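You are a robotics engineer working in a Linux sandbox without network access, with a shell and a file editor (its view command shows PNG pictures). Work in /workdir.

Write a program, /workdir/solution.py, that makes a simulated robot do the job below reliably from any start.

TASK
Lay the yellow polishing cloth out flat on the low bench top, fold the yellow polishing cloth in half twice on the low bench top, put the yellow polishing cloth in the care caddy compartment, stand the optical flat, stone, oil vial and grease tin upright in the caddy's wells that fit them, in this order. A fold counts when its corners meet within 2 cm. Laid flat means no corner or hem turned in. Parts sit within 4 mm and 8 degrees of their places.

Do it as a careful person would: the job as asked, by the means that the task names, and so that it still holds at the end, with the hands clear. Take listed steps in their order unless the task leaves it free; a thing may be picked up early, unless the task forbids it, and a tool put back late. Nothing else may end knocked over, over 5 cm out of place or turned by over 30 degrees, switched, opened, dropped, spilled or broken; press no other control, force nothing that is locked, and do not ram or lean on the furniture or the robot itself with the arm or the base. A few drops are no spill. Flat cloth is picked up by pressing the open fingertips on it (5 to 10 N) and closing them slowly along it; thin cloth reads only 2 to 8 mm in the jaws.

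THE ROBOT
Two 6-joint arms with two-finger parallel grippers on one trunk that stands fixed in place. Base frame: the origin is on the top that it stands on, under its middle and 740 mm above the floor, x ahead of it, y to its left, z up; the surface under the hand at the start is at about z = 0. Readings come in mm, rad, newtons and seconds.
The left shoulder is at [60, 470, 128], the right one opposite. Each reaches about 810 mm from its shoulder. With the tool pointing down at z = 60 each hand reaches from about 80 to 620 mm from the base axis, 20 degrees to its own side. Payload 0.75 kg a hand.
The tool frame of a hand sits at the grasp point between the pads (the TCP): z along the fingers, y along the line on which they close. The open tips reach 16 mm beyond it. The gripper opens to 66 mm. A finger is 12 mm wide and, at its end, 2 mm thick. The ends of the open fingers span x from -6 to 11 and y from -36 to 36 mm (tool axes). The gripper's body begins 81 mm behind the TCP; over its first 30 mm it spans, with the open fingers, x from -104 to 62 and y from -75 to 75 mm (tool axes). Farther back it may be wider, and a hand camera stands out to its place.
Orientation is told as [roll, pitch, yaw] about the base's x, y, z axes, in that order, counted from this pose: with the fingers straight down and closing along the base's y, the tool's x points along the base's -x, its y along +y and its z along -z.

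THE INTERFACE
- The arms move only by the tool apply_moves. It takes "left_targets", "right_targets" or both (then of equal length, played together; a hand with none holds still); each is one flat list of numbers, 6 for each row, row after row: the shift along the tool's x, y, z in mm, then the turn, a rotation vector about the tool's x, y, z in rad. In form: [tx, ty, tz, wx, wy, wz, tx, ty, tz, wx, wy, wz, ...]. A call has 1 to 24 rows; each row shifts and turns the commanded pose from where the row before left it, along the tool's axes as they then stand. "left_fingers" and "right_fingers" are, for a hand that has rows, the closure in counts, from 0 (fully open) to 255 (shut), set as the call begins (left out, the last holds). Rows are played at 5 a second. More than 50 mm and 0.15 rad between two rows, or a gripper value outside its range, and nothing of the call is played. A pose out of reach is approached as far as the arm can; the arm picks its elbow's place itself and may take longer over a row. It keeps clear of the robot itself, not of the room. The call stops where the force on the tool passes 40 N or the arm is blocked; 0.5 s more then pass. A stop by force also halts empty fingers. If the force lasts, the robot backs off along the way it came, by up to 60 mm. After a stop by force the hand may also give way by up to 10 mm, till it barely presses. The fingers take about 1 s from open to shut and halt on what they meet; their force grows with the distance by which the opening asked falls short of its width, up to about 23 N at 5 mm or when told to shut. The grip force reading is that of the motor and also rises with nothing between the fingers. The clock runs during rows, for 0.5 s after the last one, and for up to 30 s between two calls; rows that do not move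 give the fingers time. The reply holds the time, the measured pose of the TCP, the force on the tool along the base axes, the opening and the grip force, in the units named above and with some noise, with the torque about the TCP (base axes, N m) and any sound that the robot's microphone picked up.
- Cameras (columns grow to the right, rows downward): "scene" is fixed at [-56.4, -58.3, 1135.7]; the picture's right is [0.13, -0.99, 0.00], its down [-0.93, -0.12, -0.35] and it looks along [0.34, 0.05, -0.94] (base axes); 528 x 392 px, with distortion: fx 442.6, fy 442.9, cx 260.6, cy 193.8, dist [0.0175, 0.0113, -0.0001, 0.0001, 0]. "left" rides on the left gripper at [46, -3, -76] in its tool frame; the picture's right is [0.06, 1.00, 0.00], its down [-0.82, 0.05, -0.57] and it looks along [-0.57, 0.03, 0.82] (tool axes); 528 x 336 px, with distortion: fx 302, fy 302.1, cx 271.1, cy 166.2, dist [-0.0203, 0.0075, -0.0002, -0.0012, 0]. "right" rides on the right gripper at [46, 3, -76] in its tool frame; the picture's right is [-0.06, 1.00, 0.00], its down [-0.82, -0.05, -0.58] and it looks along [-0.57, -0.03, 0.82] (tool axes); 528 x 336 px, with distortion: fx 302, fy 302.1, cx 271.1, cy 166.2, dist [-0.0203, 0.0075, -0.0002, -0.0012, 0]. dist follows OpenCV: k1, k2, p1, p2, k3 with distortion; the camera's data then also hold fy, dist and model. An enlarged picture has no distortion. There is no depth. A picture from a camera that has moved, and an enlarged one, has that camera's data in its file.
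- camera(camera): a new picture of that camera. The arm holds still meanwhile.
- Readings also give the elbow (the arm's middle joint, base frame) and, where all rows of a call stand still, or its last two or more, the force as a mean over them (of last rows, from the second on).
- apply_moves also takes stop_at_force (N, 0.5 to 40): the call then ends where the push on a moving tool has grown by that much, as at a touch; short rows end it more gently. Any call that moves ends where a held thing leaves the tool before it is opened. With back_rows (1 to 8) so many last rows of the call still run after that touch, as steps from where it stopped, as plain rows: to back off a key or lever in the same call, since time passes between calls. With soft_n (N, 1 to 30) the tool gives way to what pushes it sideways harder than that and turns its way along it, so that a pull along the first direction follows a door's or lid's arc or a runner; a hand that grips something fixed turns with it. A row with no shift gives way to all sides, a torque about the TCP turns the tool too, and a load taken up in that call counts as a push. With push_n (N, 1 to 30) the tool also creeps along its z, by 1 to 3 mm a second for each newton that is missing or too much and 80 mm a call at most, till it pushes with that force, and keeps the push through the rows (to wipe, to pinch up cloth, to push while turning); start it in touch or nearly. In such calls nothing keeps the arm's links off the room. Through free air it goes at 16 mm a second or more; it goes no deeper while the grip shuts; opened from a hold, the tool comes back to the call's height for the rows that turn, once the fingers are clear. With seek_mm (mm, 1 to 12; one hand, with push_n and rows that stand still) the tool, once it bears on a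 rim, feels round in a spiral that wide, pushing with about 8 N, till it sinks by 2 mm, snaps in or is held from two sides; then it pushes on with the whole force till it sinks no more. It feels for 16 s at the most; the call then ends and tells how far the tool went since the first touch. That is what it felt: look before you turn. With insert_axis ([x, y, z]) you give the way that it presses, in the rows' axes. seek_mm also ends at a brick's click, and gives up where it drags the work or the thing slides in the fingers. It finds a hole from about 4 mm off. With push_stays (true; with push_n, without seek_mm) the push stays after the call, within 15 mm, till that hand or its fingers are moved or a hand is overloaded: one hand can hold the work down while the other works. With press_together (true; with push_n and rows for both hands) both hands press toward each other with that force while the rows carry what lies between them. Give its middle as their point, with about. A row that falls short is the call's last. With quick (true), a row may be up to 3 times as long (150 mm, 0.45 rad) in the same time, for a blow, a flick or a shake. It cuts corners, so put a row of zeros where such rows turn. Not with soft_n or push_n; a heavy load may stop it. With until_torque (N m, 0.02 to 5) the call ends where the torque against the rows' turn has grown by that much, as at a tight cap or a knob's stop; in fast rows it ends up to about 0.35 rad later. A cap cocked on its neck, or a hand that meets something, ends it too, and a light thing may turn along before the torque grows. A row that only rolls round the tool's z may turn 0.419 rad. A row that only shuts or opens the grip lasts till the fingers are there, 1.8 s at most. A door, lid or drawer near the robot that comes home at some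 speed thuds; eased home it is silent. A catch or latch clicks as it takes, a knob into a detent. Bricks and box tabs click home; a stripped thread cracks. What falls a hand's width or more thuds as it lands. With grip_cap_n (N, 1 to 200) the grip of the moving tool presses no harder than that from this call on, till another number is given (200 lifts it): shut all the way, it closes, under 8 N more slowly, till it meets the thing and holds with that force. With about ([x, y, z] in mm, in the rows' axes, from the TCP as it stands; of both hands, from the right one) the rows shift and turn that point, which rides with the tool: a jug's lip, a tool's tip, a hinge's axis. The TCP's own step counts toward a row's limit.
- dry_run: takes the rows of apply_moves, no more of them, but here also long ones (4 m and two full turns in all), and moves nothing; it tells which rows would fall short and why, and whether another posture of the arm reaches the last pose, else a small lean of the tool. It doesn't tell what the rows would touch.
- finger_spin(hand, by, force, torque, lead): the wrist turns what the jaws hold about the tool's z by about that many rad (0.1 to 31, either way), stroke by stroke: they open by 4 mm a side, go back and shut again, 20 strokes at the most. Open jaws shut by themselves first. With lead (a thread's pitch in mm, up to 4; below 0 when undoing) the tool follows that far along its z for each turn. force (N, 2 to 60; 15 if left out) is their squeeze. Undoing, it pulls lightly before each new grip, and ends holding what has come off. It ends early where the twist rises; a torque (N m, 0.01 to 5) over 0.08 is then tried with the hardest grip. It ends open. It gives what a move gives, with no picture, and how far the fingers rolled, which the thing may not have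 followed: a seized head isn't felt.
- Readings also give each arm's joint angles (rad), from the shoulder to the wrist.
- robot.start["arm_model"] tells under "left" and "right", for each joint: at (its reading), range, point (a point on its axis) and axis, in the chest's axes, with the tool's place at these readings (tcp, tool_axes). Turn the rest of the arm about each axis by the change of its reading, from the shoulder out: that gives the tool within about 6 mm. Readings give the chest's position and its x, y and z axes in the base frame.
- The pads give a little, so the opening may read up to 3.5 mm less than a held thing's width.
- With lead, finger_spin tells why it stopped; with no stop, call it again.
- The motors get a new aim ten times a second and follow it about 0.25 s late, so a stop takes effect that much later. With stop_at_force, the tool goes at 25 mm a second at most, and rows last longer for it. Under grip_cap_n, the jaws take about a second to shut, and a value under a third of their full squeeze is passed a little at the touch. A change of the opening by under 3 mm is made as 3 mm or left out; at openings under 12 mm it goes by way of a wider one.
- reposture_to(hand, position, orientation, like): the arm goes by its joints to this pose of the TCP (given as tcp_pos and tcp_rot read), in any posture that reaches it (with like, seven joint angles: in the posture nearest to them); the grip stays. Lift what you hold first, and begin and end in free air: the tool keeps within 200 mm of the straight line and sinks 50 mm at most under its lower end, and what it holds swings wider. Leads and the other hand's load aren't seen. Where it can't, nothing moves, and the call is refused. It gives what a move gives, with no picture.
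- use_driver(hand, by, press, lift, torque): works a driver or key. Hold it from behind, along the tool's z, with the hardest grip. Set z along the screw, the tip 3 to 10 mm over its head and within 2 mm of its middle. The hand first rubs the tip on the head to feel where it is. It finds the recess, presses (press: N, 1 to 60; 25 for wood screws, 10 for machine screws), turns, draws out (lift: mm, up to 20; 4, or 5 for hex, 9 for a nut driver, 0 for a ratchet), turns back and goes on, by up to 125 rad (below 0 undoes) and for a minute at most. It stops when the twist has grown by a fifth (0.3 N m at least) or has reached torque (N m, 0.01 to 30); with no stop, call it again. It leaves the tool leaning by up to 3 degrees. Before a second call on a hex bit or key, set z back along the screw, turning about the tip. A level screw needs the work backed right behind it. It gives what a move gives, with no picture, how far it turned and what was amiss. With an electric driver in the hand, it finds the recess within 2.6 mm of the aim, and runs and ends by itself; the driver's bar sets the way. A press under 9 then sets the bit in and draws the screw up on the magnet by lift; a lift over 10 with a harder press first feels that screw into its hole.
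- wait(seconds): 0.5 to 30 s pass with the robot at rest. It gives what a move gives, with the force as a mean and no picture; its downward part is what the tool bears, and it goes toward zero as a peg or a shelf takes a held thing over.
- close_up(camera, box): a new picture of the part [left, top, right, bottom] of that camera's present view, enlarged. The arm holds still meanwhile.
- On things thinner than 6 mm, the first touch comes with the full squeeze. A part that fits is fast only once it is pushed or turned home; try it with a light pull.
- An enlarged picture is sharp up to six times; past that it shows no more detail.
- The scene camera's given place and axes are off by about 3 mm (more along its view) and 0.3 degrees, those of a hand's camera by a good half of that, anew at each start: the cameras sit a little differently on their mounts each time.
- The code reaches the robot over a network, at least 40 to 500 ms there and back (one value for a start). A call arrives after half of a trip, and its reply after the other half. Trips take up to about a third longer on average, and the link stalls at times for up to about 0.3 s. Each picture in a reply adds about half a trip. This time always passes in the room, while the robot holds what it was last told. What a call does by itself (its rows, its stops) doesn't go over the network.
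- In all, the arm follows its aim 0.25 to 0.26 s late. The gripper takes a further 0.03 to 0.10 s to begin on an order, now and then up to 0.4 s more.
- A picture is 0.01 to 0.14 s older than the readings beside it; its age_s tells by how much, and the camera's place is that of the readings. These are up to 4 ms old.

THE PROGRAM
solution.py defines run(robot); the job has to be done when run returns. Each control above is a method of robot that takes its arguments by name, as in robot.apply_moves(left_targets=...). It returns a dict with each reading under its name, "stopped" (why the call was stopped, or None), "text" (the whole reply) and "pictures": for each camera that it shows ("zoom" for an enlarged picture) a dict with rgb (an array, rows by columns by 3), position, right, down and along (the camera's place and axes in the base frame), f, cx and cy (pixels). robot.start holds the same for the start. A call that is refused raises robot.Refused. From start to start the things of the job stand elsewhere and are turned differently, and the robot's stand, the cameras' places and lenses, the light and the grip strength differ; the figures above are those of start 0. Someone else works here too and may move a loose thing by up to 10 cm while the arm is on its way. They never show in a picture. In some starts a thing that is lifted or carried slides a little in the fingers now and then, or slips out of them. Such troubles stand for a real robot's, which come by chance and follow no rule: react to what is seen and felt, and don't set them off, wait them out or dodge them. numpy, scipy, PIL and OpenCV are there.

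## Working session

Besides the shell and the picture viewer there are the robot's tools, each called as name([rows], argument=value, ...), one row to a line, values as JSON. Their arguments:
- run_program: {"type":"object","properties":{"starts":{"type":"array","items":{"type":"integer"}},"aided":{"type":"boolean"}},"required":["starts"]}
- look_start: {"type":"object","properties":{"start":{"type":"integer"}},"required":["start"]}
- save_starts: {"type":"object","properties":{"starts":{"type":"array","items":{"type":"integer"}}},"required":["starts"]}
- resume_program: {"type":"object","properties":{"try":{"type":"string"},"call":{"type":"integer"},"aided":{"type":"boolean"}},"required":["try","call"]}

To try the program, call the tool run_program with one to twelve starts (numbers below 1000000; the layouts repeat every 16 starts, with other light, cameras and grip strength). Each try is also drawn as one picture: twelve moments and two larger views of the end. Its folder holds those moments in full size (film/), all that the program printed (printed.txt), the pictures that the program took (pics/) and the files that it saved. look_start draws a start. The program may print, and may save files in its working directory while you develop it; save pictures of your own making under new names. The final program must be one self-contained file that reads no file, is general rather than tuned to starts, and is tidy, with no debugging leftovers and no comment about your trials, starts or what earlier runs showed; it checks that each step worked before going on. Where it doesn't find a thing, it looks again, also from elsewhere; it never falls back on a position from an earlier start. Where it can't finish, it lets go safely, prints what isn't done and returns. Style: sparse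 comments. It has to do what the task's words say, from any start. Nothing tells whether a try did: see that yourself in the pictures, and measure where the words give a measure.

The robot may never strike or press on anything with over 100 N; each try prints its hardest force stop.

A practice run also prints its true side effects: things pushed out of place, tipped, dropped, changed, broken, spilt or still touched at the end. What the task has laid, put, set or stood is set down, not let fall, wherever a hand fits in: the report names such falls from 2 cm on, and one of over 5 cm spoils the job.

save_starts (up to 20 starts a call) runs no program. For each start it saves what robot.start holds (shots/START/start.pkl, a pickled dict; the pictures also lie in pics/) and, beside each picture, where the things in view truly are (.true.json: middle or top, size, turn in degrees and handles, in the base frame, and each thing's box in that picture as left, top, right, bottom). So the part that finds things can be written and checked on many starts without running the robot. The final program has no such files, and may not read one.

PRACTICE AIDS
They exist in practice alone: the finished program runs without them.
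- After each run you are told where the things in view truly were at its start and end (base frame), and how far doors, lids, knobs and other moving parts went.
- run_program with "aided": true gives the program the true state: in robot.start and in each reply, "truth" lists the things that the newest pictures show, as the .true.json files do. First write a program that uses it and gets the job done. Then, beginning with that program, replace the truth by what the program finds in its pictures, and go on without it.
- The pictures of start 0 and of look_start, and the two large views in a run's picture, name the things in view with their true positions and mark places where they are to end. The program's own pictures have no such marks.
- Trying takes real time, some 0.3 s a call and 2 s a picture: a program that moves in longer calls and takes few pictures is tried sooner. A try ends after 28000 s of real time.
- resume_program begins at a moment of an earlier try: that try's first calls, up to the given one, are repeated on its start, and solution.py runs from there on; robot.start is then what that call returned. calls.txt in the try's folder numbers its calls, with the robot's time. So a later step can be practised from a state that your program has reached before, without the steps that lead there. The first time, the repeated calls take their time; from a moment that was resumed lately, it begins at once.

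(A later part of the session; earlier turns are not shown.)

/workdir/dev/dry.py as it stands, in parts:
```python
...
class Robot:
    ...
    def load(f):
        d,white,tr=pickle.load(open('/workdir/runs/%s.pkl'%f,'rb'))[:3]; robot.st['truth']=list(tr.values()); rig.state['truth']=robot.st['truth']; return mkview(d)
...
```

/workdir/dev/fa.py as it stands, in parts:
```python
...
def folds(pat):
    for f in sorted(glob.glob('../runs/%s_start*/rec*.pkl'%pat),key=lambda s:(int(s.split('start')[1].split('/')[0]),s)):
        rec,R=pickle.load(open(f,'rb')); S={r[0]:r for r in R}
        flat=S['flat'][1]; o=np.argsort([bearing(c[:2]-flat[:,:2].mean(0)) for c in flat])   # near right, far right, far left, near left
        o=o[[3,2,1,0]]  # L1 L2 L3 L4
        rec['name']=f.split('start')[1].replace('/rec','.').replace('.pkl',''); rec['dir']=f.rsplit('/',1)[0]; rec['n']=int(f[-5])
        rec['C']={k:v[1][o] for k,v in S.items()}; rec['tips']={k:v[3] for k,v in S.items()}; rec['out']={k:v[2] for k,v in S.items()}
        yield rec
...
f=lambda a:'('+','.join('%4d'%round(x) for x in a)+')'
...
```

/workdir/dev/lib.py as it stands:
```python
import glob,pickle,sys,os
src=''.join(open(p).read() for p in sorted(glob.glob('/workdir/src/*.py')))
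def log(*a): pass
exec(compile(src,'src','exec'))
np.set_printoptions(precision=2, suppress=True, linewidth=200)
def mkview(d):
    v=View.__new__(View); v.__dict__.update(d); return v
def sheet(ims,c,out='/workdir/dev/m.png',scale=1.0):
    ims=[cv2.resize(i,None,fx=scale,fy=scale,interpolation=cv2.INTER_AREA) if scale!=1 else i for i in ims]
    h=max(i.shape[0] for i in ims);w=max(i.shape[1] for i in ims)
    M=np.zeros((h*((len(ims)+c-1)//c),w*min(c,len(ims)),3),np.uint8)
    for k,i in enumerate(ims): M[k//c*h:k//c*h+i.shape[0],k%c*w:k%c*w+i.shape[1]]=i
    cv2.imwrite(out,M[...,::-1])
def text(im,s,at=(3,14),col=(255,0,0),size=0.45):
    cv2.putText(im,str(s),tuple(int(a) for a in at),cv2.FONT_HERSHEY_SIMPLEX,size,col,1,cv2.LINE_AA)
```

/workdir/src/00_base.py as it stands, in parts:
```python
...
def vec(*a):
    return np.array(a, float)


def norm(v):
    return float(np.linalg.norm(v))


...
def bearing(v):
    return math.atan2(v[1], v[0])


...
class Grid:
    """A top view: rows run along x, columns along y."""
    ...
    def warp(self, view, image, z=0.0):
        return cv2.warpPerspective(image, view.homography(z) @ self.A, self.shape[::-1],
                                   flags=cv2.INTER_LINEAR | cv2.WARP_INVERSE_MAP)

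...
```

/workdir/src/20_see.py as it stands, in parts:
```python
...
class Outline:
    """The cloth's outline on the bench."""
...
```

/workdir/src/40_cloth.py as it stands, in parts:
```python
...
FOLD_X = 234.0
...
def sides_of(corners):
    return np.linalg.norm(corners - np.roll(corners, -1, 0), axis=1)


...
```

```bash
cd /workdir/dev; cat > fb.py <<'E'
from fa import *
good='0.0 0.1 0.2 0.3 1.0 1.1 2.0 4.0 4.1 6.0 7.0 8.0 9.0 10.0 10.1 13.0 15.0'.split()
for r in folds(sys.argv[1]):
    if r['name'] not in good: continue
    C=r['C']; ks=[k for k in C if k.startswith('a ')]
    S=C['left']; A=r['tips']['left'][1]; B=r['tips']['laid'][0]
    off=vec(0,S[:,1].mean()-(A[1]+B[1])/2,0)
    o=vec(FOLD_X,r['y'],0)+off
    print('%-5s'%r['name'],ks[0][2:4],'L4',*[f(C[k][3]-o) for k in ks[:-1]])
    print('      L3-L4',*[f(C[k][2]-C[k][3]) for k in ks[:-1]])
d=pickle.load(open('../runs/070_start0/f0.pkl','rb')); print(d[2]['cloth'])
E
python3 fb.py 070
```

```text
0.0   v0 L4 ( 136,-161,   1) ( 176,  91,   1) ( 145, 136,   6) ( 140, 151,   6) ( 139, 152,   7) ( 137, 155,   7)
      L3-L4 (   3,   2,   1) (  -5,  21,   4) ( -10,  17,   5) ( -10,  15,   3) (  -9,  15,   0) (  -9,  14,   0)
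0.1   v1 L4 ( 138,-160,   1) ( 181, 100,   1) ( 179, 118,   1) ( 175, 126,   1) ( 168, 138,   3) ( 139, 167,   4) ( 138, 167,   4)
      L3-L4 (   4,   1,   1) (  -9,  26,   6) ( -10,  25,   6) ( -11,  24,   6) ( -12,  23,   6) ( -18,  20,   5) ( -17,  20,   4)
0.2   v2 L4 ( 137,-161,   1) ( 181, 100,   4) ( 181, 113,   7) ( 174, 125,   5) ( 165, 133,  13) ( 138, 158,  10) ( 138, 158,  10)
      L3-L4 (   5,   1,   4) (  -8,  24,  -3) (  -9,  23,  -6) (  -8,  16,   8) ( -11,   4,  12) ( -13,  18,  -6) ( -12,  18,  -6)
0.3   v2 L4 ( 130,-159,   1) ( 177, 101,   1) ( 176, 117,   2) ( 174, 123,   3) ( 164, 132,  20) ( 135, 150,  29) ( 135, 150,  29)
      L3-L4 (   7,   2,   8) ( -11,  20,   3) ( -11,  19,   3) ( -11,  18,   2) ( -10,  11, -18) ( -12,  22, -26) ( -12,  22, -26)
1.0   v2 L4 ( 132,-164,   1) ( 176,  97,   3) ( 173, 116,   2) ( 171, 123,   2) ( 160, 140,   7) ( 137, 148,   3) ( 137, 148,   3)
      L3-L4 (   5,   7,   3) ( -14,  11,  -2) ( -14,  11,  -1) ( -14,  10,  -1) ( -13,   7,  -5) ( -18,  14,   1) ( -18,  14,   2)
1.1   v1 L4 ( 129,-163,   1) ( 176, 101,   3) ( 172, 118,   3) ( 168, 128,   6) ( 156, 144,   7) ( 127, 170,   7) ( 127, 170,   7)
      L3-L4 (   7,   5,   0) (  -9,   8,   2) ( -10,   8,   2) ( -10,   7,   0) ( -11,   7,   0) ( -13,   4,   1) ( -12,   4,   1)
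2.0   v1 L4 ( 136,-160,   5) ( 177,  95,   1) ( 174, 115,   1) ( 171, 127,   1) ( 159, 143,   1) ( 130, 169,   2) ( 130, 169,   2)
      L3-L4 (   6,   3,   1) ( -11,  13,   0) (  -9,  10,   0) (  -9,  10,   1) ( -10,  10,   2) ( -11,   7,   2) ( -11,   7,   2)
4.0   v1 L4 ( 136,-160,   1) ( 182,  97,   3) ( 177, 117,   3) ( 174, 126,   3) ( 164, 142,   4) ( 135, 171,   5) ( 135, 172,   5)
      L3-L4 (   6,   2,   9) (  -5,  25,  -2) (  -7,  22,  -2) (  -8,  21,  -2) (  -9,  21,  -1) ( -14,  19,  -2) ( -15,  18,  -2)
4.1   v0 L4 ( 141,-159,   1) ( 175,  79,   1) ( 153, 115,   1) ( 147, 137,   1) ( 140, 146,   2) ( 139, 148,   5)
      L3-L4 (   5,   2,   1) (  -6,  34,   6) (  -8,  23,  13) ( -11,  21,  11) ( -11,  19,   8) ( -13,  20,   4)
6.0   v0 L4 ( 134,-158,   1) ( 167, 101,   1) ( 144, 131,  12) ( 142, 138,  15) ( 140, 144,  14) ( 134, 152,  13)
      L3-L4 (   7,   2,   2) (  -6,  21,   6) (  -8,  17,   5) (  -8,  17,   4) (  -8,  18,   2) (  -8,  18,   1)
7.0   v0 L4 ( 135,-159,   1) ( 167,  84,  12) ( 139, 126,  15) ( 133, 142,  16) ( 129, 151,  15) ( 128, 154,  15)
      L3-L4 (   2,  -3,  12) (  -2,  31,  -9) (  -9,  29,  -8) (  -9,  27, -11) ( -10,  24, -14) ( -10,  24, -14)
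8.0   v2 L4 ( 135,-165,   1) ( 180,  99,   1) ( 176, 121,   1) ( 173, 131,   1) ( 165, 135,   7) ( 136, 143,   3) ( 135, 143,   3)
      L3-L4 (   6,   5,   1) ( -11,  11,   0) ( -11,  11,   0) ( -11,   9,   0) ( -13,   8,  -3) ( -13,  10,   2) ( -13,  10,   2)
9.0   v0 L4 ( 138,-159,   1) ( 177,  76,   1) ( 149, 124,   4) ( 145, 138,   7) ( 134, 156,   7) ( 134, 158,   7)
      L3-L4 (   5,  -3,   2) (  -6,  32,   0) ( -10,  24,   1) ( -11,  23,  -1) ( -14,  22,  -6) ( -13,  20,  -6)
10.0  v0 L4 ( 131,-158,   1) ( 181,  85,   1) ( 148, 137,   5) ( 140, 156,   5) ( 138, 161,   5) ( 136, 164,   5)
      L3-L4 (   7,  -1,   1) (  -5,  29,   7) ( -11,  23,   8) ( -12,  22,   7) ( -14,  23,   6) ( -15,  23,   3)
10.1  v1 L4 ( 132,-161,   1) ( 176,  97,   8) ( 175, 112,   8) ( 175, 116,   8) ( 164, 135,  10) ( 138, 161,  12) ( 138, 161,  12)
      L3-L4 (   6,   2,   2) (  -3,  33,  -5) (  -5,  31,  -5) (  -7,  30,  -5) (  -9,  30,  -5) ( -15,  28,  -4) ( -15,  28,  -4)
13.0  v0 L4 ( 138,-152,   1) ( 179,  93,   3) ( 150, 135,   8) ( 144, 152,   7) ( 134, 164,  12) ( 130, 168,  12)
      L3-L4 (   7,   0,   2) (  -5,  11,  -2) (  -7,   8,   0) (  -7,   7,  -1) (  -7,   7,  -3) (  -8,   7,  -3)
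15.0  v2 L4 ( 137,-161,   1) ( 183, 105,   1) ( 179, 122,   1) ( 179, 129,   1) ( 172, 139,  12) ( 142, 147,   3) ( 142, 147,   3)
      L3-L4 (   8,   4,   4) ( -10,  10,   0) (  -9,   9,   0) ( -10,  10,   0) ( -12,   9,  -7) ( -14,  26,  -1) ( -14,  26,  -1)
{'name': 'yellow polishing cloth', 'centre': [294.0, 50.0, 4.0], 'corners': [[202.0, 116.0, 6.0], [220.0, -37.0, 9.0], [379.0, -20.0, 4.0], [357.0, 135.0, 3.0]], 'top_z': 20.0, 'own_corners': [[357.0, 135.0, 10.0], [371.0, 118.0, 6.0], [356.0, 133.0, 1.0], [357.0, 135.0, 3.0]], 'lies_open': 0.27}
```

```bash
cd /workdir/dev; cat > v2.py <<'E'
from lib import *
ims=[]
for nm in sys.argv[2:]:
    s,n=nm.split('.')
    d=pickle.load(open('../runs/%s_start%s/f%s.pkl'%(sys.argv[1],s,n),'rb')); v=mkview(d[0]); o=Outline(v,4)
    g=Grid(o.mid-110,o.mid+110,0.5); im=g.warp(v,v.rgb,4).astype(np.float32)
    y=(im[...,0]+im[...,1]); m=np.median(y[150:290,150:290])
    im=np.clip((y/m-0.65)/0.5,0,1)*255; im=np.dstack([im]*3).astype(np.uint8)[::-1,::-1].copy(); text(im,nm); ims.append(im)
sheet(ims,4,scale=0.8)
E
python3 v2.py 070 1.0 1.1 2.0 8.0 0.0 0.2 10.0 9.0
```

```text
(no output)
```

View /workdir/dev/m.png

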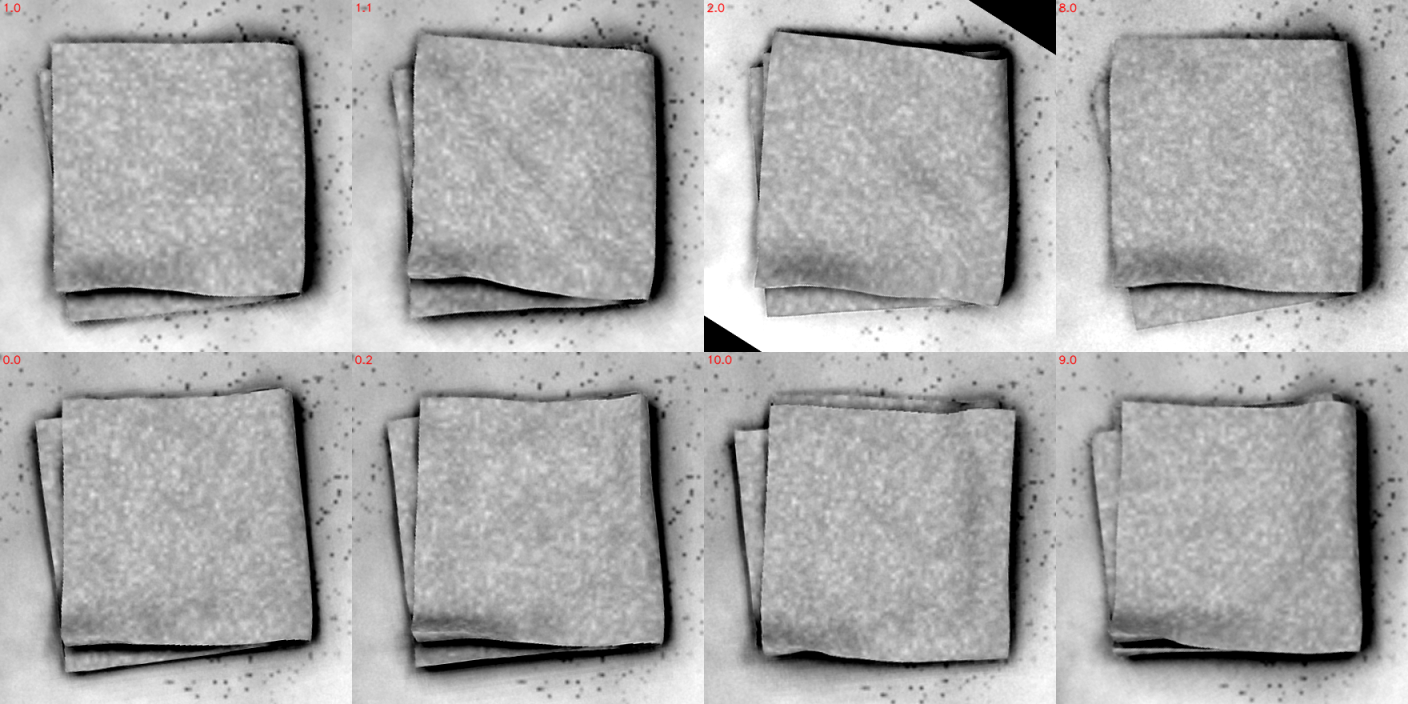

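```bash
cd /workdir/dev; cat > fb.py <<'E'
from fa import *
np.set_printoptions(precision=1,suppress=True,linewidth=220)
for r in folds(sys.argv[1]):
    C=r['C']; F=C['flat']; H=C['hung']; S=C['left']; L=C['laid']
    e=(norm(F[1]-F[3])-norm(F[0]-F[2]))/math.sqrt(2)
    Q=r['Q']; eq=(norm(Q[0]-Q[2])-norm(Q[1]-Q[3]))/math.sqrt(2)
    B,A=r['tips']['hung']; B2,A2=r['tips']['laid']
    k=[k for k in C if k.startswith('a ') and k.endswith('p8')][0]
    print('%-5s'%r['name'],'e %5.1f eq %5.1f'%(e,eq),'yaw %5.1f'%math.degrees(bearing(Q[1]-Q[0])),'sides',sides_of(F[:,:2]).round(),'hung dy L %3d R %3d'%(H[1,1]-H[0,1],H[2,1]-H[3,1]),'dx %3d %3d'%(H[1,0]-H[0,0],H[2,0]-H[3,0]),'laid L %3d R %3d'%(L[1,1]-L[0,1],L[2,1]-L[3,1]),'left L %3d R %3d'%(S[1,1]-S[0,1],S[2,1]-S[3,1]),'gap %5.1f %5.1f'%(norm(A-B),norm(A2-B2)),'p8',f((C[k][2]-C[k][3])[:2]))
E
python3 fb.py 070
```

```text
0.0   e   2.5 eq   2.7 yaw  -1.5 sides [312. 307. 314. 316.] hung dy L   1 R   1 dx   5   2 laid L   1 R   3 left L   1 R   3 gap 282.3 283.4 p8 (  -5,  21)
0.1   e   0.0 eq   2.4 yaw  -1.4 sides [315. 315. 316. 316.] hung dy L  -4 R   3 dx  18   2 laid L   0 R   0 left L   0 R   1 gap 292.0 284.7 p8 (  -9,  26)
0.2   e   4.0 eq   1.3 yaw   0.6 sides [310. 312. 316. 314.] hung dy L  -1 R   3 dx  32  30 laid L   1 R   1 left L   0 R   1 gap 289.1 280.9 p8 (  -8,  24)
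0.3   e  -6.1 eq  -0.2 yaw  -1.1 sides [312. 309. 309. 310.] hung dy L  -4 R  -1 dx  22  12 laid L  -1 R   1 left L  -2 R   1 gap 287.5 284.5 p8 ( -11,  20)
1.0   e   3.0 eq   0.7 yaw   0.5 sides [313. 312. 314. 317.] hung dy L   3 R   5 dx   5  19 laid L   2 R   8 left L   2 R   7 gap 286.9 288.7 p8 ( -14,  11)
1.1   e   3.5 eq   0.6 yaw   0.2 sides [311. 316. 313. 311.] hung dy L  11 R   6 dx  25   4 laid L   5 R   5 left L   6 R   6 gap 286.2 286.6 p8 (  -9,   8)
2.0   e   0.3 eq  -1.6 yaw   6.4 sides [313. 309. 312. 313.] hung dy L   6 R   1 dx   8   1 laid L   3 R   2 left L   3 R   2 gap 282.0 285.8 p8 ( -11,  13)
4.0   e   1.6 eq   2.3 yaw   1.9 sides [313. 314. 312. 316.] hung dy L  -4 R   1 dx   7  15 laid L  -1 R   1 left L  -1 R   2 gap 288.0 287.1 p8 (  -5,  25)
4.1   e  -0.6 eq   1.6 yaw   7.9 sides [314. 315. 313. 310.] hung dy L   9 R  10 dx   0   3 laid L   5 R   4 left L   5 R   3 gap 287.0 285.7 p8 (  -6,  34)
6.0   e  -0.9 eq   1.8 yaw  -2.4 sides [311. 301. 313. 316.] hung dy L  -5 R   5 dx   7   1 laid L  -4 R   1 left L  -4 R   2 gap 288.0 285.6 p8 (  -6,  21)
7.0   e  -3.1 eq   0.4 yaw  -0.6 sides [311. 318. 310. 313.] hung dy L  -2 R   1 dx  30  23 laid L  -3 R  -2 left L  -2 R  -3 gap 291.5 285.4 p8 (  -2,  31)
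7.1   e  -0.1 eq  -1.4 yaw   1.6 sides [314. 298. 311. 313.] hung dy L  12 R  -1 dx  25  24 laid L  16 R   4 left L  16 R   3 gap 284.1 281.9 p8 (  -8,  11)
8.0   e  -0.5 eq  -0.9 yaw  -1.2 sides [314. 315. 316. 316.] hung dy L   1 R   5 dx   2   3 laid L   1 R   4 left L   0 R   4 gap 289.2 282.9 p8 ( -11,  11)
8.1   e  -5.9 eq  -1.1 yaw   0.0 sides [311. 313. 308. 312.] hung dy L -10 R -19 dx  18  30 laid L -12 R -26 left L -12 R -27 gap 289.3 287.3 p8 (  -3,  41)
9.0   e   2.5 eq   2.1 yaw   0.0 sides [314. 315. 315. 317.] hung dy L  -7 R  -2 dx  25   8 laid L  -6 R  -4 left L  -6 R  -3 gap 289.4 286.3 p8 (  -6,  32)
10.0  e   1.0 eq   0.2 yaw  -1.5 sides [313. 315. 316. 316.] hung dy L  -6 R  -2 dx  12   1 laid L  -2 R   0 left L  -2 R   0 gap 288.2 288.1 p8 (  -5,  29)
10.1  e   4.0 eq   2.3 yaw   0.3 sides [312. 313. 311. 310.] hung dy L  -1 R   0 dx   8  12 laid L   4 R   1 left L   3 R   2 gap 289.4 286.3 p8 (  -3,  33)
12.0  e  -1.1 eq  -0.6 yaw  -1.2 sides [311. 315. 311. 313.] hung dy L  -5 R -17 dx  34  18 laid L -18 R -15 left L -18 R -14 gap 289.4 289.6 p8 ( -31,  49)
13.0  e  -6.5 eq   0.7 yaw   0.7 sides [310. 305. 312. 312.] hung dy L  -3 R  -1 dx  30   7 laid L  15 R   0 left L  15 R   0 gap 286.3 285.1 p8 (  -5,  11)
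13.1  e   6.5 eq   2.2 yaw   1.2 sides [307. 309. 311. 310.] hung dy L  13 R   6 dx  22  23 laid L  20 R   7 left L  22 R   8 gap 289.0 287.2 p8 ( -10,   8)
15.0  e   4.0 eq   0.8 yaw  -2.2 sides [315. 317. 314. 314.] hung dy L   6 R   3 dx   1   9 laid L   8 R   5 left L   7 R   5 gap 292.1 289.3 p8 ( -10,  10)
15.1  e  16.0 eq   1.7 yaw  -0.1 sides [299. 311. 308. 300.] hung dy L  16 R   3 dx  16  14 laid L  18 R   5 left L  18 R   5 gap 289.7 285.3 p8 ( -14,  16)
```

```bash
cd /workdir/dev; cat > v3.py <<'E'
from fa import *
ims=[]
side=sys.argv[2]
for r in folds(sys.argv[1]):
    d=pickle.load(open('%s/s%d%s.pkl'%(r['dir'],r['n'],side),'rb')); v=mkview(d[0]); o=Outline(v,2)
    P=o.points; sg=1 if side=='l' else -1; K=P[(P@[1,sg]).argmax()]
    g=Grid(K-(60,30+30*sg)+(0,-0),K+(20,50-30*sg)-(0,0),1/3) if 0 else Grid(K+(-60,-40-20*sg),K+(20,40-20*sg),1/3)
    im=g.warp(v,v.rgb,2).astype(np.float32)
    y=(im[...,0]+im[...,1]); m=np.median(y[30:120,60:180])
    im=np.clip((y/m-0.55)/0.7,0,1)*255; im=np.dstack([im]*3).astype(np.uint8)
    S=r['C']['left']; A=r['tips']['left'][1]; B=r['tips']['laid'][0]
    im=im[::-1,::-1].copy(); a,b=(0,1) if sg>0 else (3,2)
    text(im,r['name']+' low-top '+f(S[a]-S[b])); ims.append(im)
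sheet(ims,6,scale=1.0)
E
python3 v3.py 070 l
```

```text
(no output)
```

View /workdir/dev/m.png

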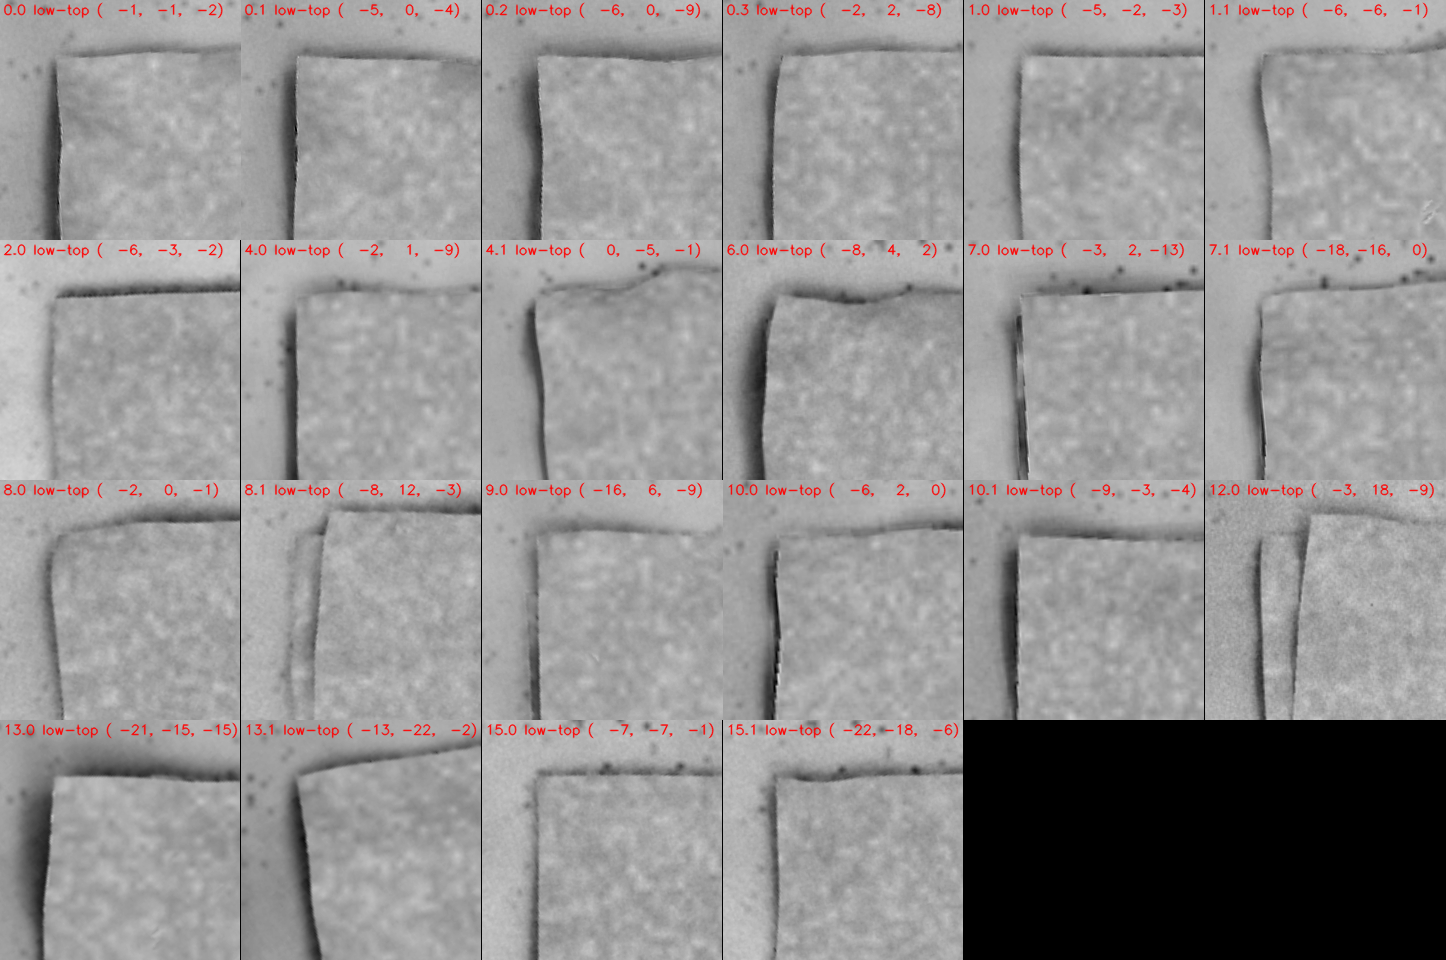

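```bash
cd /workdir/dev; cat > fb.py <<'E'
from fa import *
for r in folds(sys.argv[1]):
    C=r['C']; H=C['hung']; L=C['laid']
    B,A=r['tips']['hung']; B2,A2=r['tips']['laid']
    print('%-5s'%r['name'],'B',f(B),'A',f(A),'rel',f(H[0]-B),f(H[1]-B),f(H[2]-A),f(H[3]-A),'| laid',f(B2),f(A2),f([L[0,0]-B2[0],L[1,0]-B2[0],L[2,0]-A2[0],L[3,0]-A2[0]]))
E
python3 fb.py 070; cat ../exp/e51.py; cat ../exp/var.txt; grep -n "flat\b" ../runs/070_start{0,9,10}/log.txt | head -5; grep -n "^c0. area\|^c1. area\| FOLD 0" ../runs/070_start{0,9,10,4}/log.txt | grep -B1 "FOLD 0"
```

```text
0.0   B ( 478,  96, 189) A ( 478,-186, 183) rel (  21,  23,-140) (  26,  24,-134) (   6,  -6,-140) (   4,  -7,-140) | laid ( 238,  97,   4) ( 237,-187,  10) ( 144, 145, 141, 136)
0.1   B ( 479, 102, 182) A ( 479,-190, 182) rel (  -5,  16,-139) (  13,  12,-136) (   0,  -6,-141) (  -2,  -9,-141) | laid ( 241,  97,   5) ( 239,-188,  10) ( 140, 145, 142, 135)
0.2   B ( 478, 100, 184) A ( 478,-189, 180) rel ( -12,  19,-134) (  20,  18,-133) (  17,  -2,-140) ( -13,  -5,-141) | laid ( 240,  94,   3) ( 237,-187,   9) ( 138, 144, 142, 137)
0.3   B ( 481, 100, 186) A ( 479,-188, 182) rel (  -1,  19,-135) (  21,  15,-133) (  11,  -6,-136) (  -1,  -5,-139) | laid ( 237,  98,   5) ( 238,-187,  11) ( 142, 143, 137, 130)
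1.0   B ( 478, 100, 187) A ( 478,-187, 182) rel (  24,   2,-133) (  29,   5,-136) (   2, -14,-141) ( -17, -19,-141) | laid ( 237,  98,   7) ( 236,-190,  10) ( 134, 139, 138, 132)
1.1   B ( 478,  98, 185) A ( 479,-188, 181) rel ( -30,  -1,-137) (  -5,  10,-136) (  -8, -16,-137) ( -12, -22,-142) | laid ( 239,  98,   5) ( 237,-189,  10) ( 132, 138, 137, 129)
2.0   B ( 479,  97, 189) A ( 477,-185, 182) rel (   1,  15,-136) (   9,  21,-139) (  13, -13,-141) (  12, -14,-139) | laid ( 236,  99,   5) ( 238,-187,  10) ( 135, 141, 140, 134)
4.0   B ( 481, 100, 186) A ( 479,-188, 181) rel (  -6,  17,-139) (   1,  13,-135) (  22, -10,-136) (   7, -11,-138) | laid ( 235,  99,   3) ( 239,-188,  11) ( 139, 141, 141, 133)
4.1   B ( 481,  99, 180) A ( 480,-188, 183) rel (  13,   8,-139) (  13,  17,-118) (  -8,  -7,-140) ( -11, -17,-138) | laid ( 235,  98,  10) ( 239,-188,  10) ( 123, 122, 144, 137)
6.0   B ( 477,  62, 187) A ( 479,-226, 182) rel (   9,  24,-135) (  16,  19,-129) (  -2,   1,-138) (  -3,  -4,-139) | laid ( 239,  60,   8) ( 237,-226,  12) ( 137, 146, 141, 133)
7.0   B ( 480, 101, 181) A ( 481,-190, 176) rel (  -6,  19,-138) (  24,  17,-132) (  22,  -4,-135) (  -1,  -5,-136) | laid ( 238,  97,   5) ( 237,-188,  12) ( 136, 138, 136, 134)
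7.1   B ( 479,  99, 185) A ( 479,-186, 182) rel ( -20,   5,-140) (   5,  17,-136) (   4,  -6,-137) ( -20,  -5,-139) | laid ( 238,  95,   7) ( 238,-187,  10) ( 120, 138, 136, 133)
8.0   B ( 478, 101, 182) A ( 479,-188, 179) rel (   6,  20,-137) (   8,  21,-136) (   3,  -2,-143) (   0,  -7,-141) | laid ( 237,  95,   6) ( 237,-188,   9) ( 137, 140, 142, 136)
8.1   B ( 477, 100, 185) A ( 477,-189, 182) rel (  -8,  18,-137) (  10,   8,-136) (   6, -17,-119) ( -24,   2,-132) | laid ( 240,  98,   6) ( 239,-189,  11) ( 134, 142, 123, 121)
9.0   B ( 482, 101, 186) A ( 479,-189, 183) rel ( -10,  18,-135) (  15,  11,-132) (   6, -10,-141) (  -2,  -8,-141) | laid ( 236,  98,  10) ( 237,-188,   8) ( 124, 140, 144, 139)
10.0  B ( 480,  98, 190) A ( 479,-190, 179) rel (  12,  21,-137) (  24,  15,-135) (   5,  -9,-140) (   4,  -7,-141) | laid ( 237, 101,   3) ( 237,-187,  12) ( 141, 146, 139, 130)
10.1  B ( 476, 101, 185) A ( 479,-188, 179) rel (   2,  13,-137) (  10,  12,-136) (   1,  -7,-139) ( -11,  -7,-140) | laid ( 240,  96,   4) ( 237,-190,  11) ( 138, 147, 138, 131)
12.0  B ( 475, 101, 186) A ( 479,-188, 182) rel ( -16,  15,-137) (  18,  10,-136) (  21, -13,-120) (   3,   4,-154) | laid ( 241,  98,   3) ( 238,-191,  10) ( 137, 140, 123, 153)
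13.0  B ( 478,  98, 183) A ( 478,-188, 180) rel (  -8,  18,-136) (  22,  15,-136) (   5,  -8,-142) (  -2,  -7,-140) | laid ( 238,  99,   6) ( 238,-186,   9) ( 123, 145, 144, 137)
13.1  B ( 479, 100, 183) A ( 479,-189, 181) rel (   0,   3,-132) (  22,  16,-134) (  23,  -4,-141) (   0, -10,-144) | laid ( 241,  96,   8) ( 240,-191,  11) ( 124, 139, 144, 139)
15.0  B ( 480, 100, 186) A ( 479,-192, 180) rel (   4,  -3,-136) (   5,   3,-138) (  16, -19,-140) (   7, -22,-140) | laid ( 237, 101,   8) ( 238,-188,  11) ( 142, 148, 144, 135)
15.1  B ( 479, 100, 185) A ( 480,-189, 179) rel (   2, -14,-132) (  18,   2,-135) (  -3, -19,-139) ( -17, -22,-139) | laid ( 237,  98,   5) ( 237,-188,  12) ( 127, 148, 142, 134)
def main(robot):
    V = variant(); rig, bench, cloth = setup(robot, V['run'])
    for k, by in V['pulls']:
        Q, gaps = cloth.look().quadrangle(); dbg_state(cloth, Q, gaps, sides_of(Q), SIDE * math.sqrt(2) - np.linalg.norm(Q[:2] - Q[2:], axis=1))
        if k is None: break
        cloth.tauten(Q[k::2], np.maximum(gaps[k::2] + 13, 20), by)
    fold_trial(rig, bench, cloth, Q, V['spare'], 0)
    log('lifted by', cloth.lift(cloth.look(9).tips()))
{'run':'063_start5','pulls':[(0,8),(1,6),(None,0)],'spare':(4,-3.5)}
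../runs/070_start0/log.txt:9:  spot flat [300.4 491.5  34. ] 0.94
../runs/070_start0/log.txt:46:   flat [[543, -195, 1], [229, -192, 1], [240, 124, 1], [552, 112, 1]] [0.0, 0.0] [[202, 718, 233], [202, -719, 230]]
../runs/070_start0/log.txt:127:   flat [[445, -200, 1], [129, -193, 2], [137, 123, 2], [452, 115, 4]] [0.0, 0.0] [[201, 717, 230], [203, -720, 231]]
../runs/070_start0/log.txt:189:   flat [[174, 116, 5], [169, -198, 2], [485, -195, 3], [484, 117, 6]] [57.6, 58.0] [[200, 719, 234], [202, -720, 231]]
../runs/070_start0/log.txt:242:   flat [[488, 108, 7], [176, 117, 2], [175, -193, 4], [484, -201, 12]] [58.2, 57.6] [[201, 718, 233], [201, -719, 233]]
../runs/070_start0/log.txt:43:c03 area 97094 t 284.1 call 162
../runs/070_start0/log.txt:45: FOLD 0 spare [2.6 4. ]
--
../runs/070_start9/log.txt:60:c06 area 98206 t 411.3 call 221
../runs/070_start9/log.txt:62: FOLD 0 spare [ 5.2 -1.5]
--
../runs/070_start10/log.txt:62:c05 area 98124 t 427.3 call 239
../runs/070_start10/log.txt:64: FOLD 0 spare [5.2 4.8]
--
../runs/070_start4/log.txt:58:c05 area 97984 t 396.7 call 212
../runs/070_start4/log.txt:60: FOLD 0 spare [5.8 3. ]
```

```bash
cd /workdir; cat dev/steps.sh; dev/steps.sh 070 | cut -c1-900
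```

```text
#!/bin/bash
for d in $(ls -d /workdir/runs/$1_start* | sort -V); do echo -n "${d##*start}: "; grep -v area $d/log.txt | awk '/^c[0-9][0-9] \[/{printf "%s ", $(NF-2)} /^ pair.*True/{printf "S "} /^ lift/{printf "L"} /caught/{printf "c%s ", $2} /hand over/{printf "H "} /pinch.* 0\.0\)/{printf "p0 "} /STOP/{printf "STOP "} /^ smooth/{printf "sm "} /^ comb/{printf "comb%s ", $2} /^ turn over/{printf "TURN%s ", $3} /tauten/{printf "t "} /^ FOLD /{printf "FOLD "} /^ ROLL/{printf "v%s=%s ", $3, $4} /^ FOLDED/{printf "[%s] ", $3} /^ STOWED/{printf "stow=%s/%d ", $3, $5} /^FAILED/{printf "FAILED "}'; echo; done
0: 0.24 Lc1.8 H c1.8 0.56 S 0.96 sm 0.99 FOLD v0=17.7 v1=21.3 [22.0] stow=21.1/17 0.26 Lc1.8 H c2.0 0.44 S 0.83 S 0.98 sm 0.99 t 0.99 t 1.0 FOLD v1=29.4 v2=25.2 [25.2] 0.27 Lc1.8 H c1.8 0.52 S 0.8 S 0.98 FOLD v2=34.8 v1=25.6 [25.6] 0.27 Lc1.8 H c1.8 0.59 S 0.98 FOLD v2=30.6 v1=29.5 [29.5] 
1: 0.21 Lc1.8 0.46 S 0.92 S 0.95 S 0.96 sm 0.99 t 1.0 FOLD v2=25.3 v1=20.6 [20.9] stow=14.2/17 0.25 Lc0.0 c0.0 c2.4 H c4.2 H c1.8 0.28 S 0.29 Lc1.8 H 0.25 Lc1.4 0.29 S 0.75 S 0.95 comb1 0.96 t 0.98 t 0.99 FOLD v1=34.8 v2=29.2 [29.8] 
2: 0.22 Lc1.9 H c1.9 0.55 S 0.95 sm 0.99 FOLD v1=27.3 v2=29.5 [29.5] stow=21.4/10 0.26 Lc2.6 H c3.0 H c2.2 0.28 Lc3.7 H c3.0 H c3.0 0.31 S 0.35 S 0.43 Lc3.0 H c1.5 0.4 Lc1.9 0.44 S 0.45 Lc2.2 0.48 S 0.52 S STOP 0.52 S 0.5 S 0.61 S 0.89 sm 0.92 comb1 0.93 S 0.94 sm 0.96 S 0.95 sm 0.98 S 0.9 sm 0.91 
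4: 0.22 Lc1.8 0.33 Lc1.8 H c1.8 0.47 S 0.94 sm 0.97 t 1.0 FOLD v1=30.0 v2=29.2 [29.2] stow=35.4/-3 0.25 Lc4.6 H c2.2 H c1.6 0.26 Lc2.2 H c1.6 0.46 S 0.98 comb3 0.98 t 0.99 FOLD v0=24.2 v2=22.2 [22.2] 0.28 S FAILED 0.2 S p0 0.24 Lc1.7 H c1.4 0.5 S 0.47 Lc1.8 0.51 S 0.78 S 0.91 S 0.9 S 0.97 
6: 0.21 Lc2.3 0.35 S STOP 0.23 Lc1.7 H c2.0 0.46 Lc0.0 c0.0 c0.0 c0.0 c1.7 0.53 S 0.94 sm 0.97 comb2 0.97 t 0.99 FOLD v0=19.9 v2=24.2 [24.2] stow=24.4/14 0.26 Lc2.9 H c2.3 H c7.8 0.33 Lc3.2 H c2.6 H c2.0 0.52 S 0.7 Lc1.4 0.41 Lp0 0.42 Lc1.7 H c1.7 0.39 Lc2.0 0.37 Lc1.7 H c2.0 H c0.0 c0.0 c0.0 0.25 
7: 0.22 Lc1.8 0.46 Lc2.1 H c1.3 0.55 S 0.93 sm 0.97 comb1 0.98 TURN1 0.55 0.56 S 1.0 t 1.0 FOLD v0=32.0 v2=29.2 [29.2] stow=27.1/2 0.27 Lc1.8 H c1.8 0.54 S 0.93 sm 0.92 S 0.91 sm 0.93 S 0.9 sm 0.9 comb0 0.9 TURN0 0.57 0.57 S 0.97 sm 0.99 FOLD v0=22.7 v1=44.6 [44.6] 0.27 Lc2.6 H c3.9 H c1.8 H c2.3 0.33 Lc1.3 0.32 Lc2.1 0.41 
8: 0.21 Lc0.0 c1.8 H c1.4 0.49 S 0.51 S 0.79 S 0.98 t 1.0 FOLD v2=29.1 v1=31.8 [31.4] stow=28.5/6 0.25 Lc0.7 c2.8 H c2.4 H c1.8 0.37 S 0.49 S 0.9 S 1.0 comb1 0.99 t 1.0 TURN1 0.61 0.62 S 1.0 FOLD v0=54.0 v2=56.9 [56.0] 0.28 Lc1.8 H c1.8 0.48 S 0.77 S 0.96 sm 0.97 S 0.92 S 0.98 comb3 1.0 t 0.99 t 1.0 
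9: 0.22 Lc6.2 H c1.8 0.45 S 0.97 sm 0.98 t 1.0 t 1.0 t 1.0 FOLD v0=29.7 v2=27.7 [26.9] stow=26.1/19 0.25 Lc2.3 H c2.1 H c2.8 H c1.6 0.47 Lc2.1 H c1.6 0.33 Lc4.4 H c1.6 0.39 Lc1.6 H c0.0 c1.6 0.56 S 0.86 S 0.88 sm 0.96 comb3 0.97 TURN3 0.5 0.5 S 0.47 S 0.5 S 0.5 S 0.51 S 0.48 
10: 0.21 Lc1.8 H c2.0 0.43 Lc2.0 H c6.0 0.55 S 0.97 sm 1.0 t 1.0 FOLD v0=38.9 v2=32.5 [32.5] stow=35.0/4 0.27 Lc2.8 H c0.0 c3.5 H c7.2 H c2.5 0.34 S 0.48 S 0.36 Lc1.8 H c2.8 0.5 Lc1.8 H c1.8 0.49 S 0.64 S 0.97 sm 0.98 S 0.95 sm 0.98 t 0.98 FOLD v1=36.4 v0=36.1 [35.4] 0.27 Lc1.8 H c0.0 c1.8 0.46 Lc2.0 0.47 
12: 0.22 Lc0.0 c1.7 H c1.7 0.43 Lc1.3 H c1.7 0.59 S 0.84 S 0.98 comb2 0.98 TURN2 0.61 0.61 LSTOP 0.22 Lc1.5 0.62 S 0.9 S 0.95 sm 0.96 comb1 0.95 TURN1 0.54 0.56 S 0.67 S STOP 0.64 S 1.0 t 1.0 FOLD v2=65.8 v0=66.1 [66.1] stow=65.9/-4 0.27 Lc1.9 H c0.0 c1.5 0.52 S 0.5 S 0.54 S 0.35 Lc1.7 H c1.5 0.41 Lc1.7 H c1.7 0.45 
13: 0.22 Lc1.9 H c7.0 0.51 S 0.62 S 0.93 sm 0.93 comb3 0.93 TURN3 0.59 0.59 S 0.97 sm 0.99 FOLD v0=20.0 v1=55.0 [55.0] stow=47.4/-3 0.27 Lc1.8 H c1.2 0.49 Lc1.9 0.5 S 0.5 S 0.67 S 0.91 S 0.97 comb0 0.98 TURN0 0.57 0.58 S 0.99 comb3 1.0 FOLD v0=59.3 v2=65.1 [65.1] 0.29 S p0 0.3 Lc2.0 H c0.0 c0.0 c1.8 0.38 Lc0.0 c1.8 H c1.8 0.39 Lc2.2 0.44 Lc1.8 0.54 
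15: 0.22 Lc1.1 H c1.8 0.48 S 0.9 S 1.0 t 1.0 FOLD v2=27.8 v0=15.0 [15.0] stow=14.2/10 0.26 L0.27 Lp0 0.27 Lc2.0 H c1.8 0.57 S 0.79 S p0 0.79 S 0.93 sm 0.95 comb3 0.95 TURN3 0.61 0.62 S 0.89 sm 0.89 S 0.99 sm 1.0 comb3 1.0 FOLD v1=53.2 v0=55.9 [55.9] 0.28 S FAILED 0.17 Lc1.8 0.54 S 0.71 S 0.71 S 0.95 S 0.88 
```

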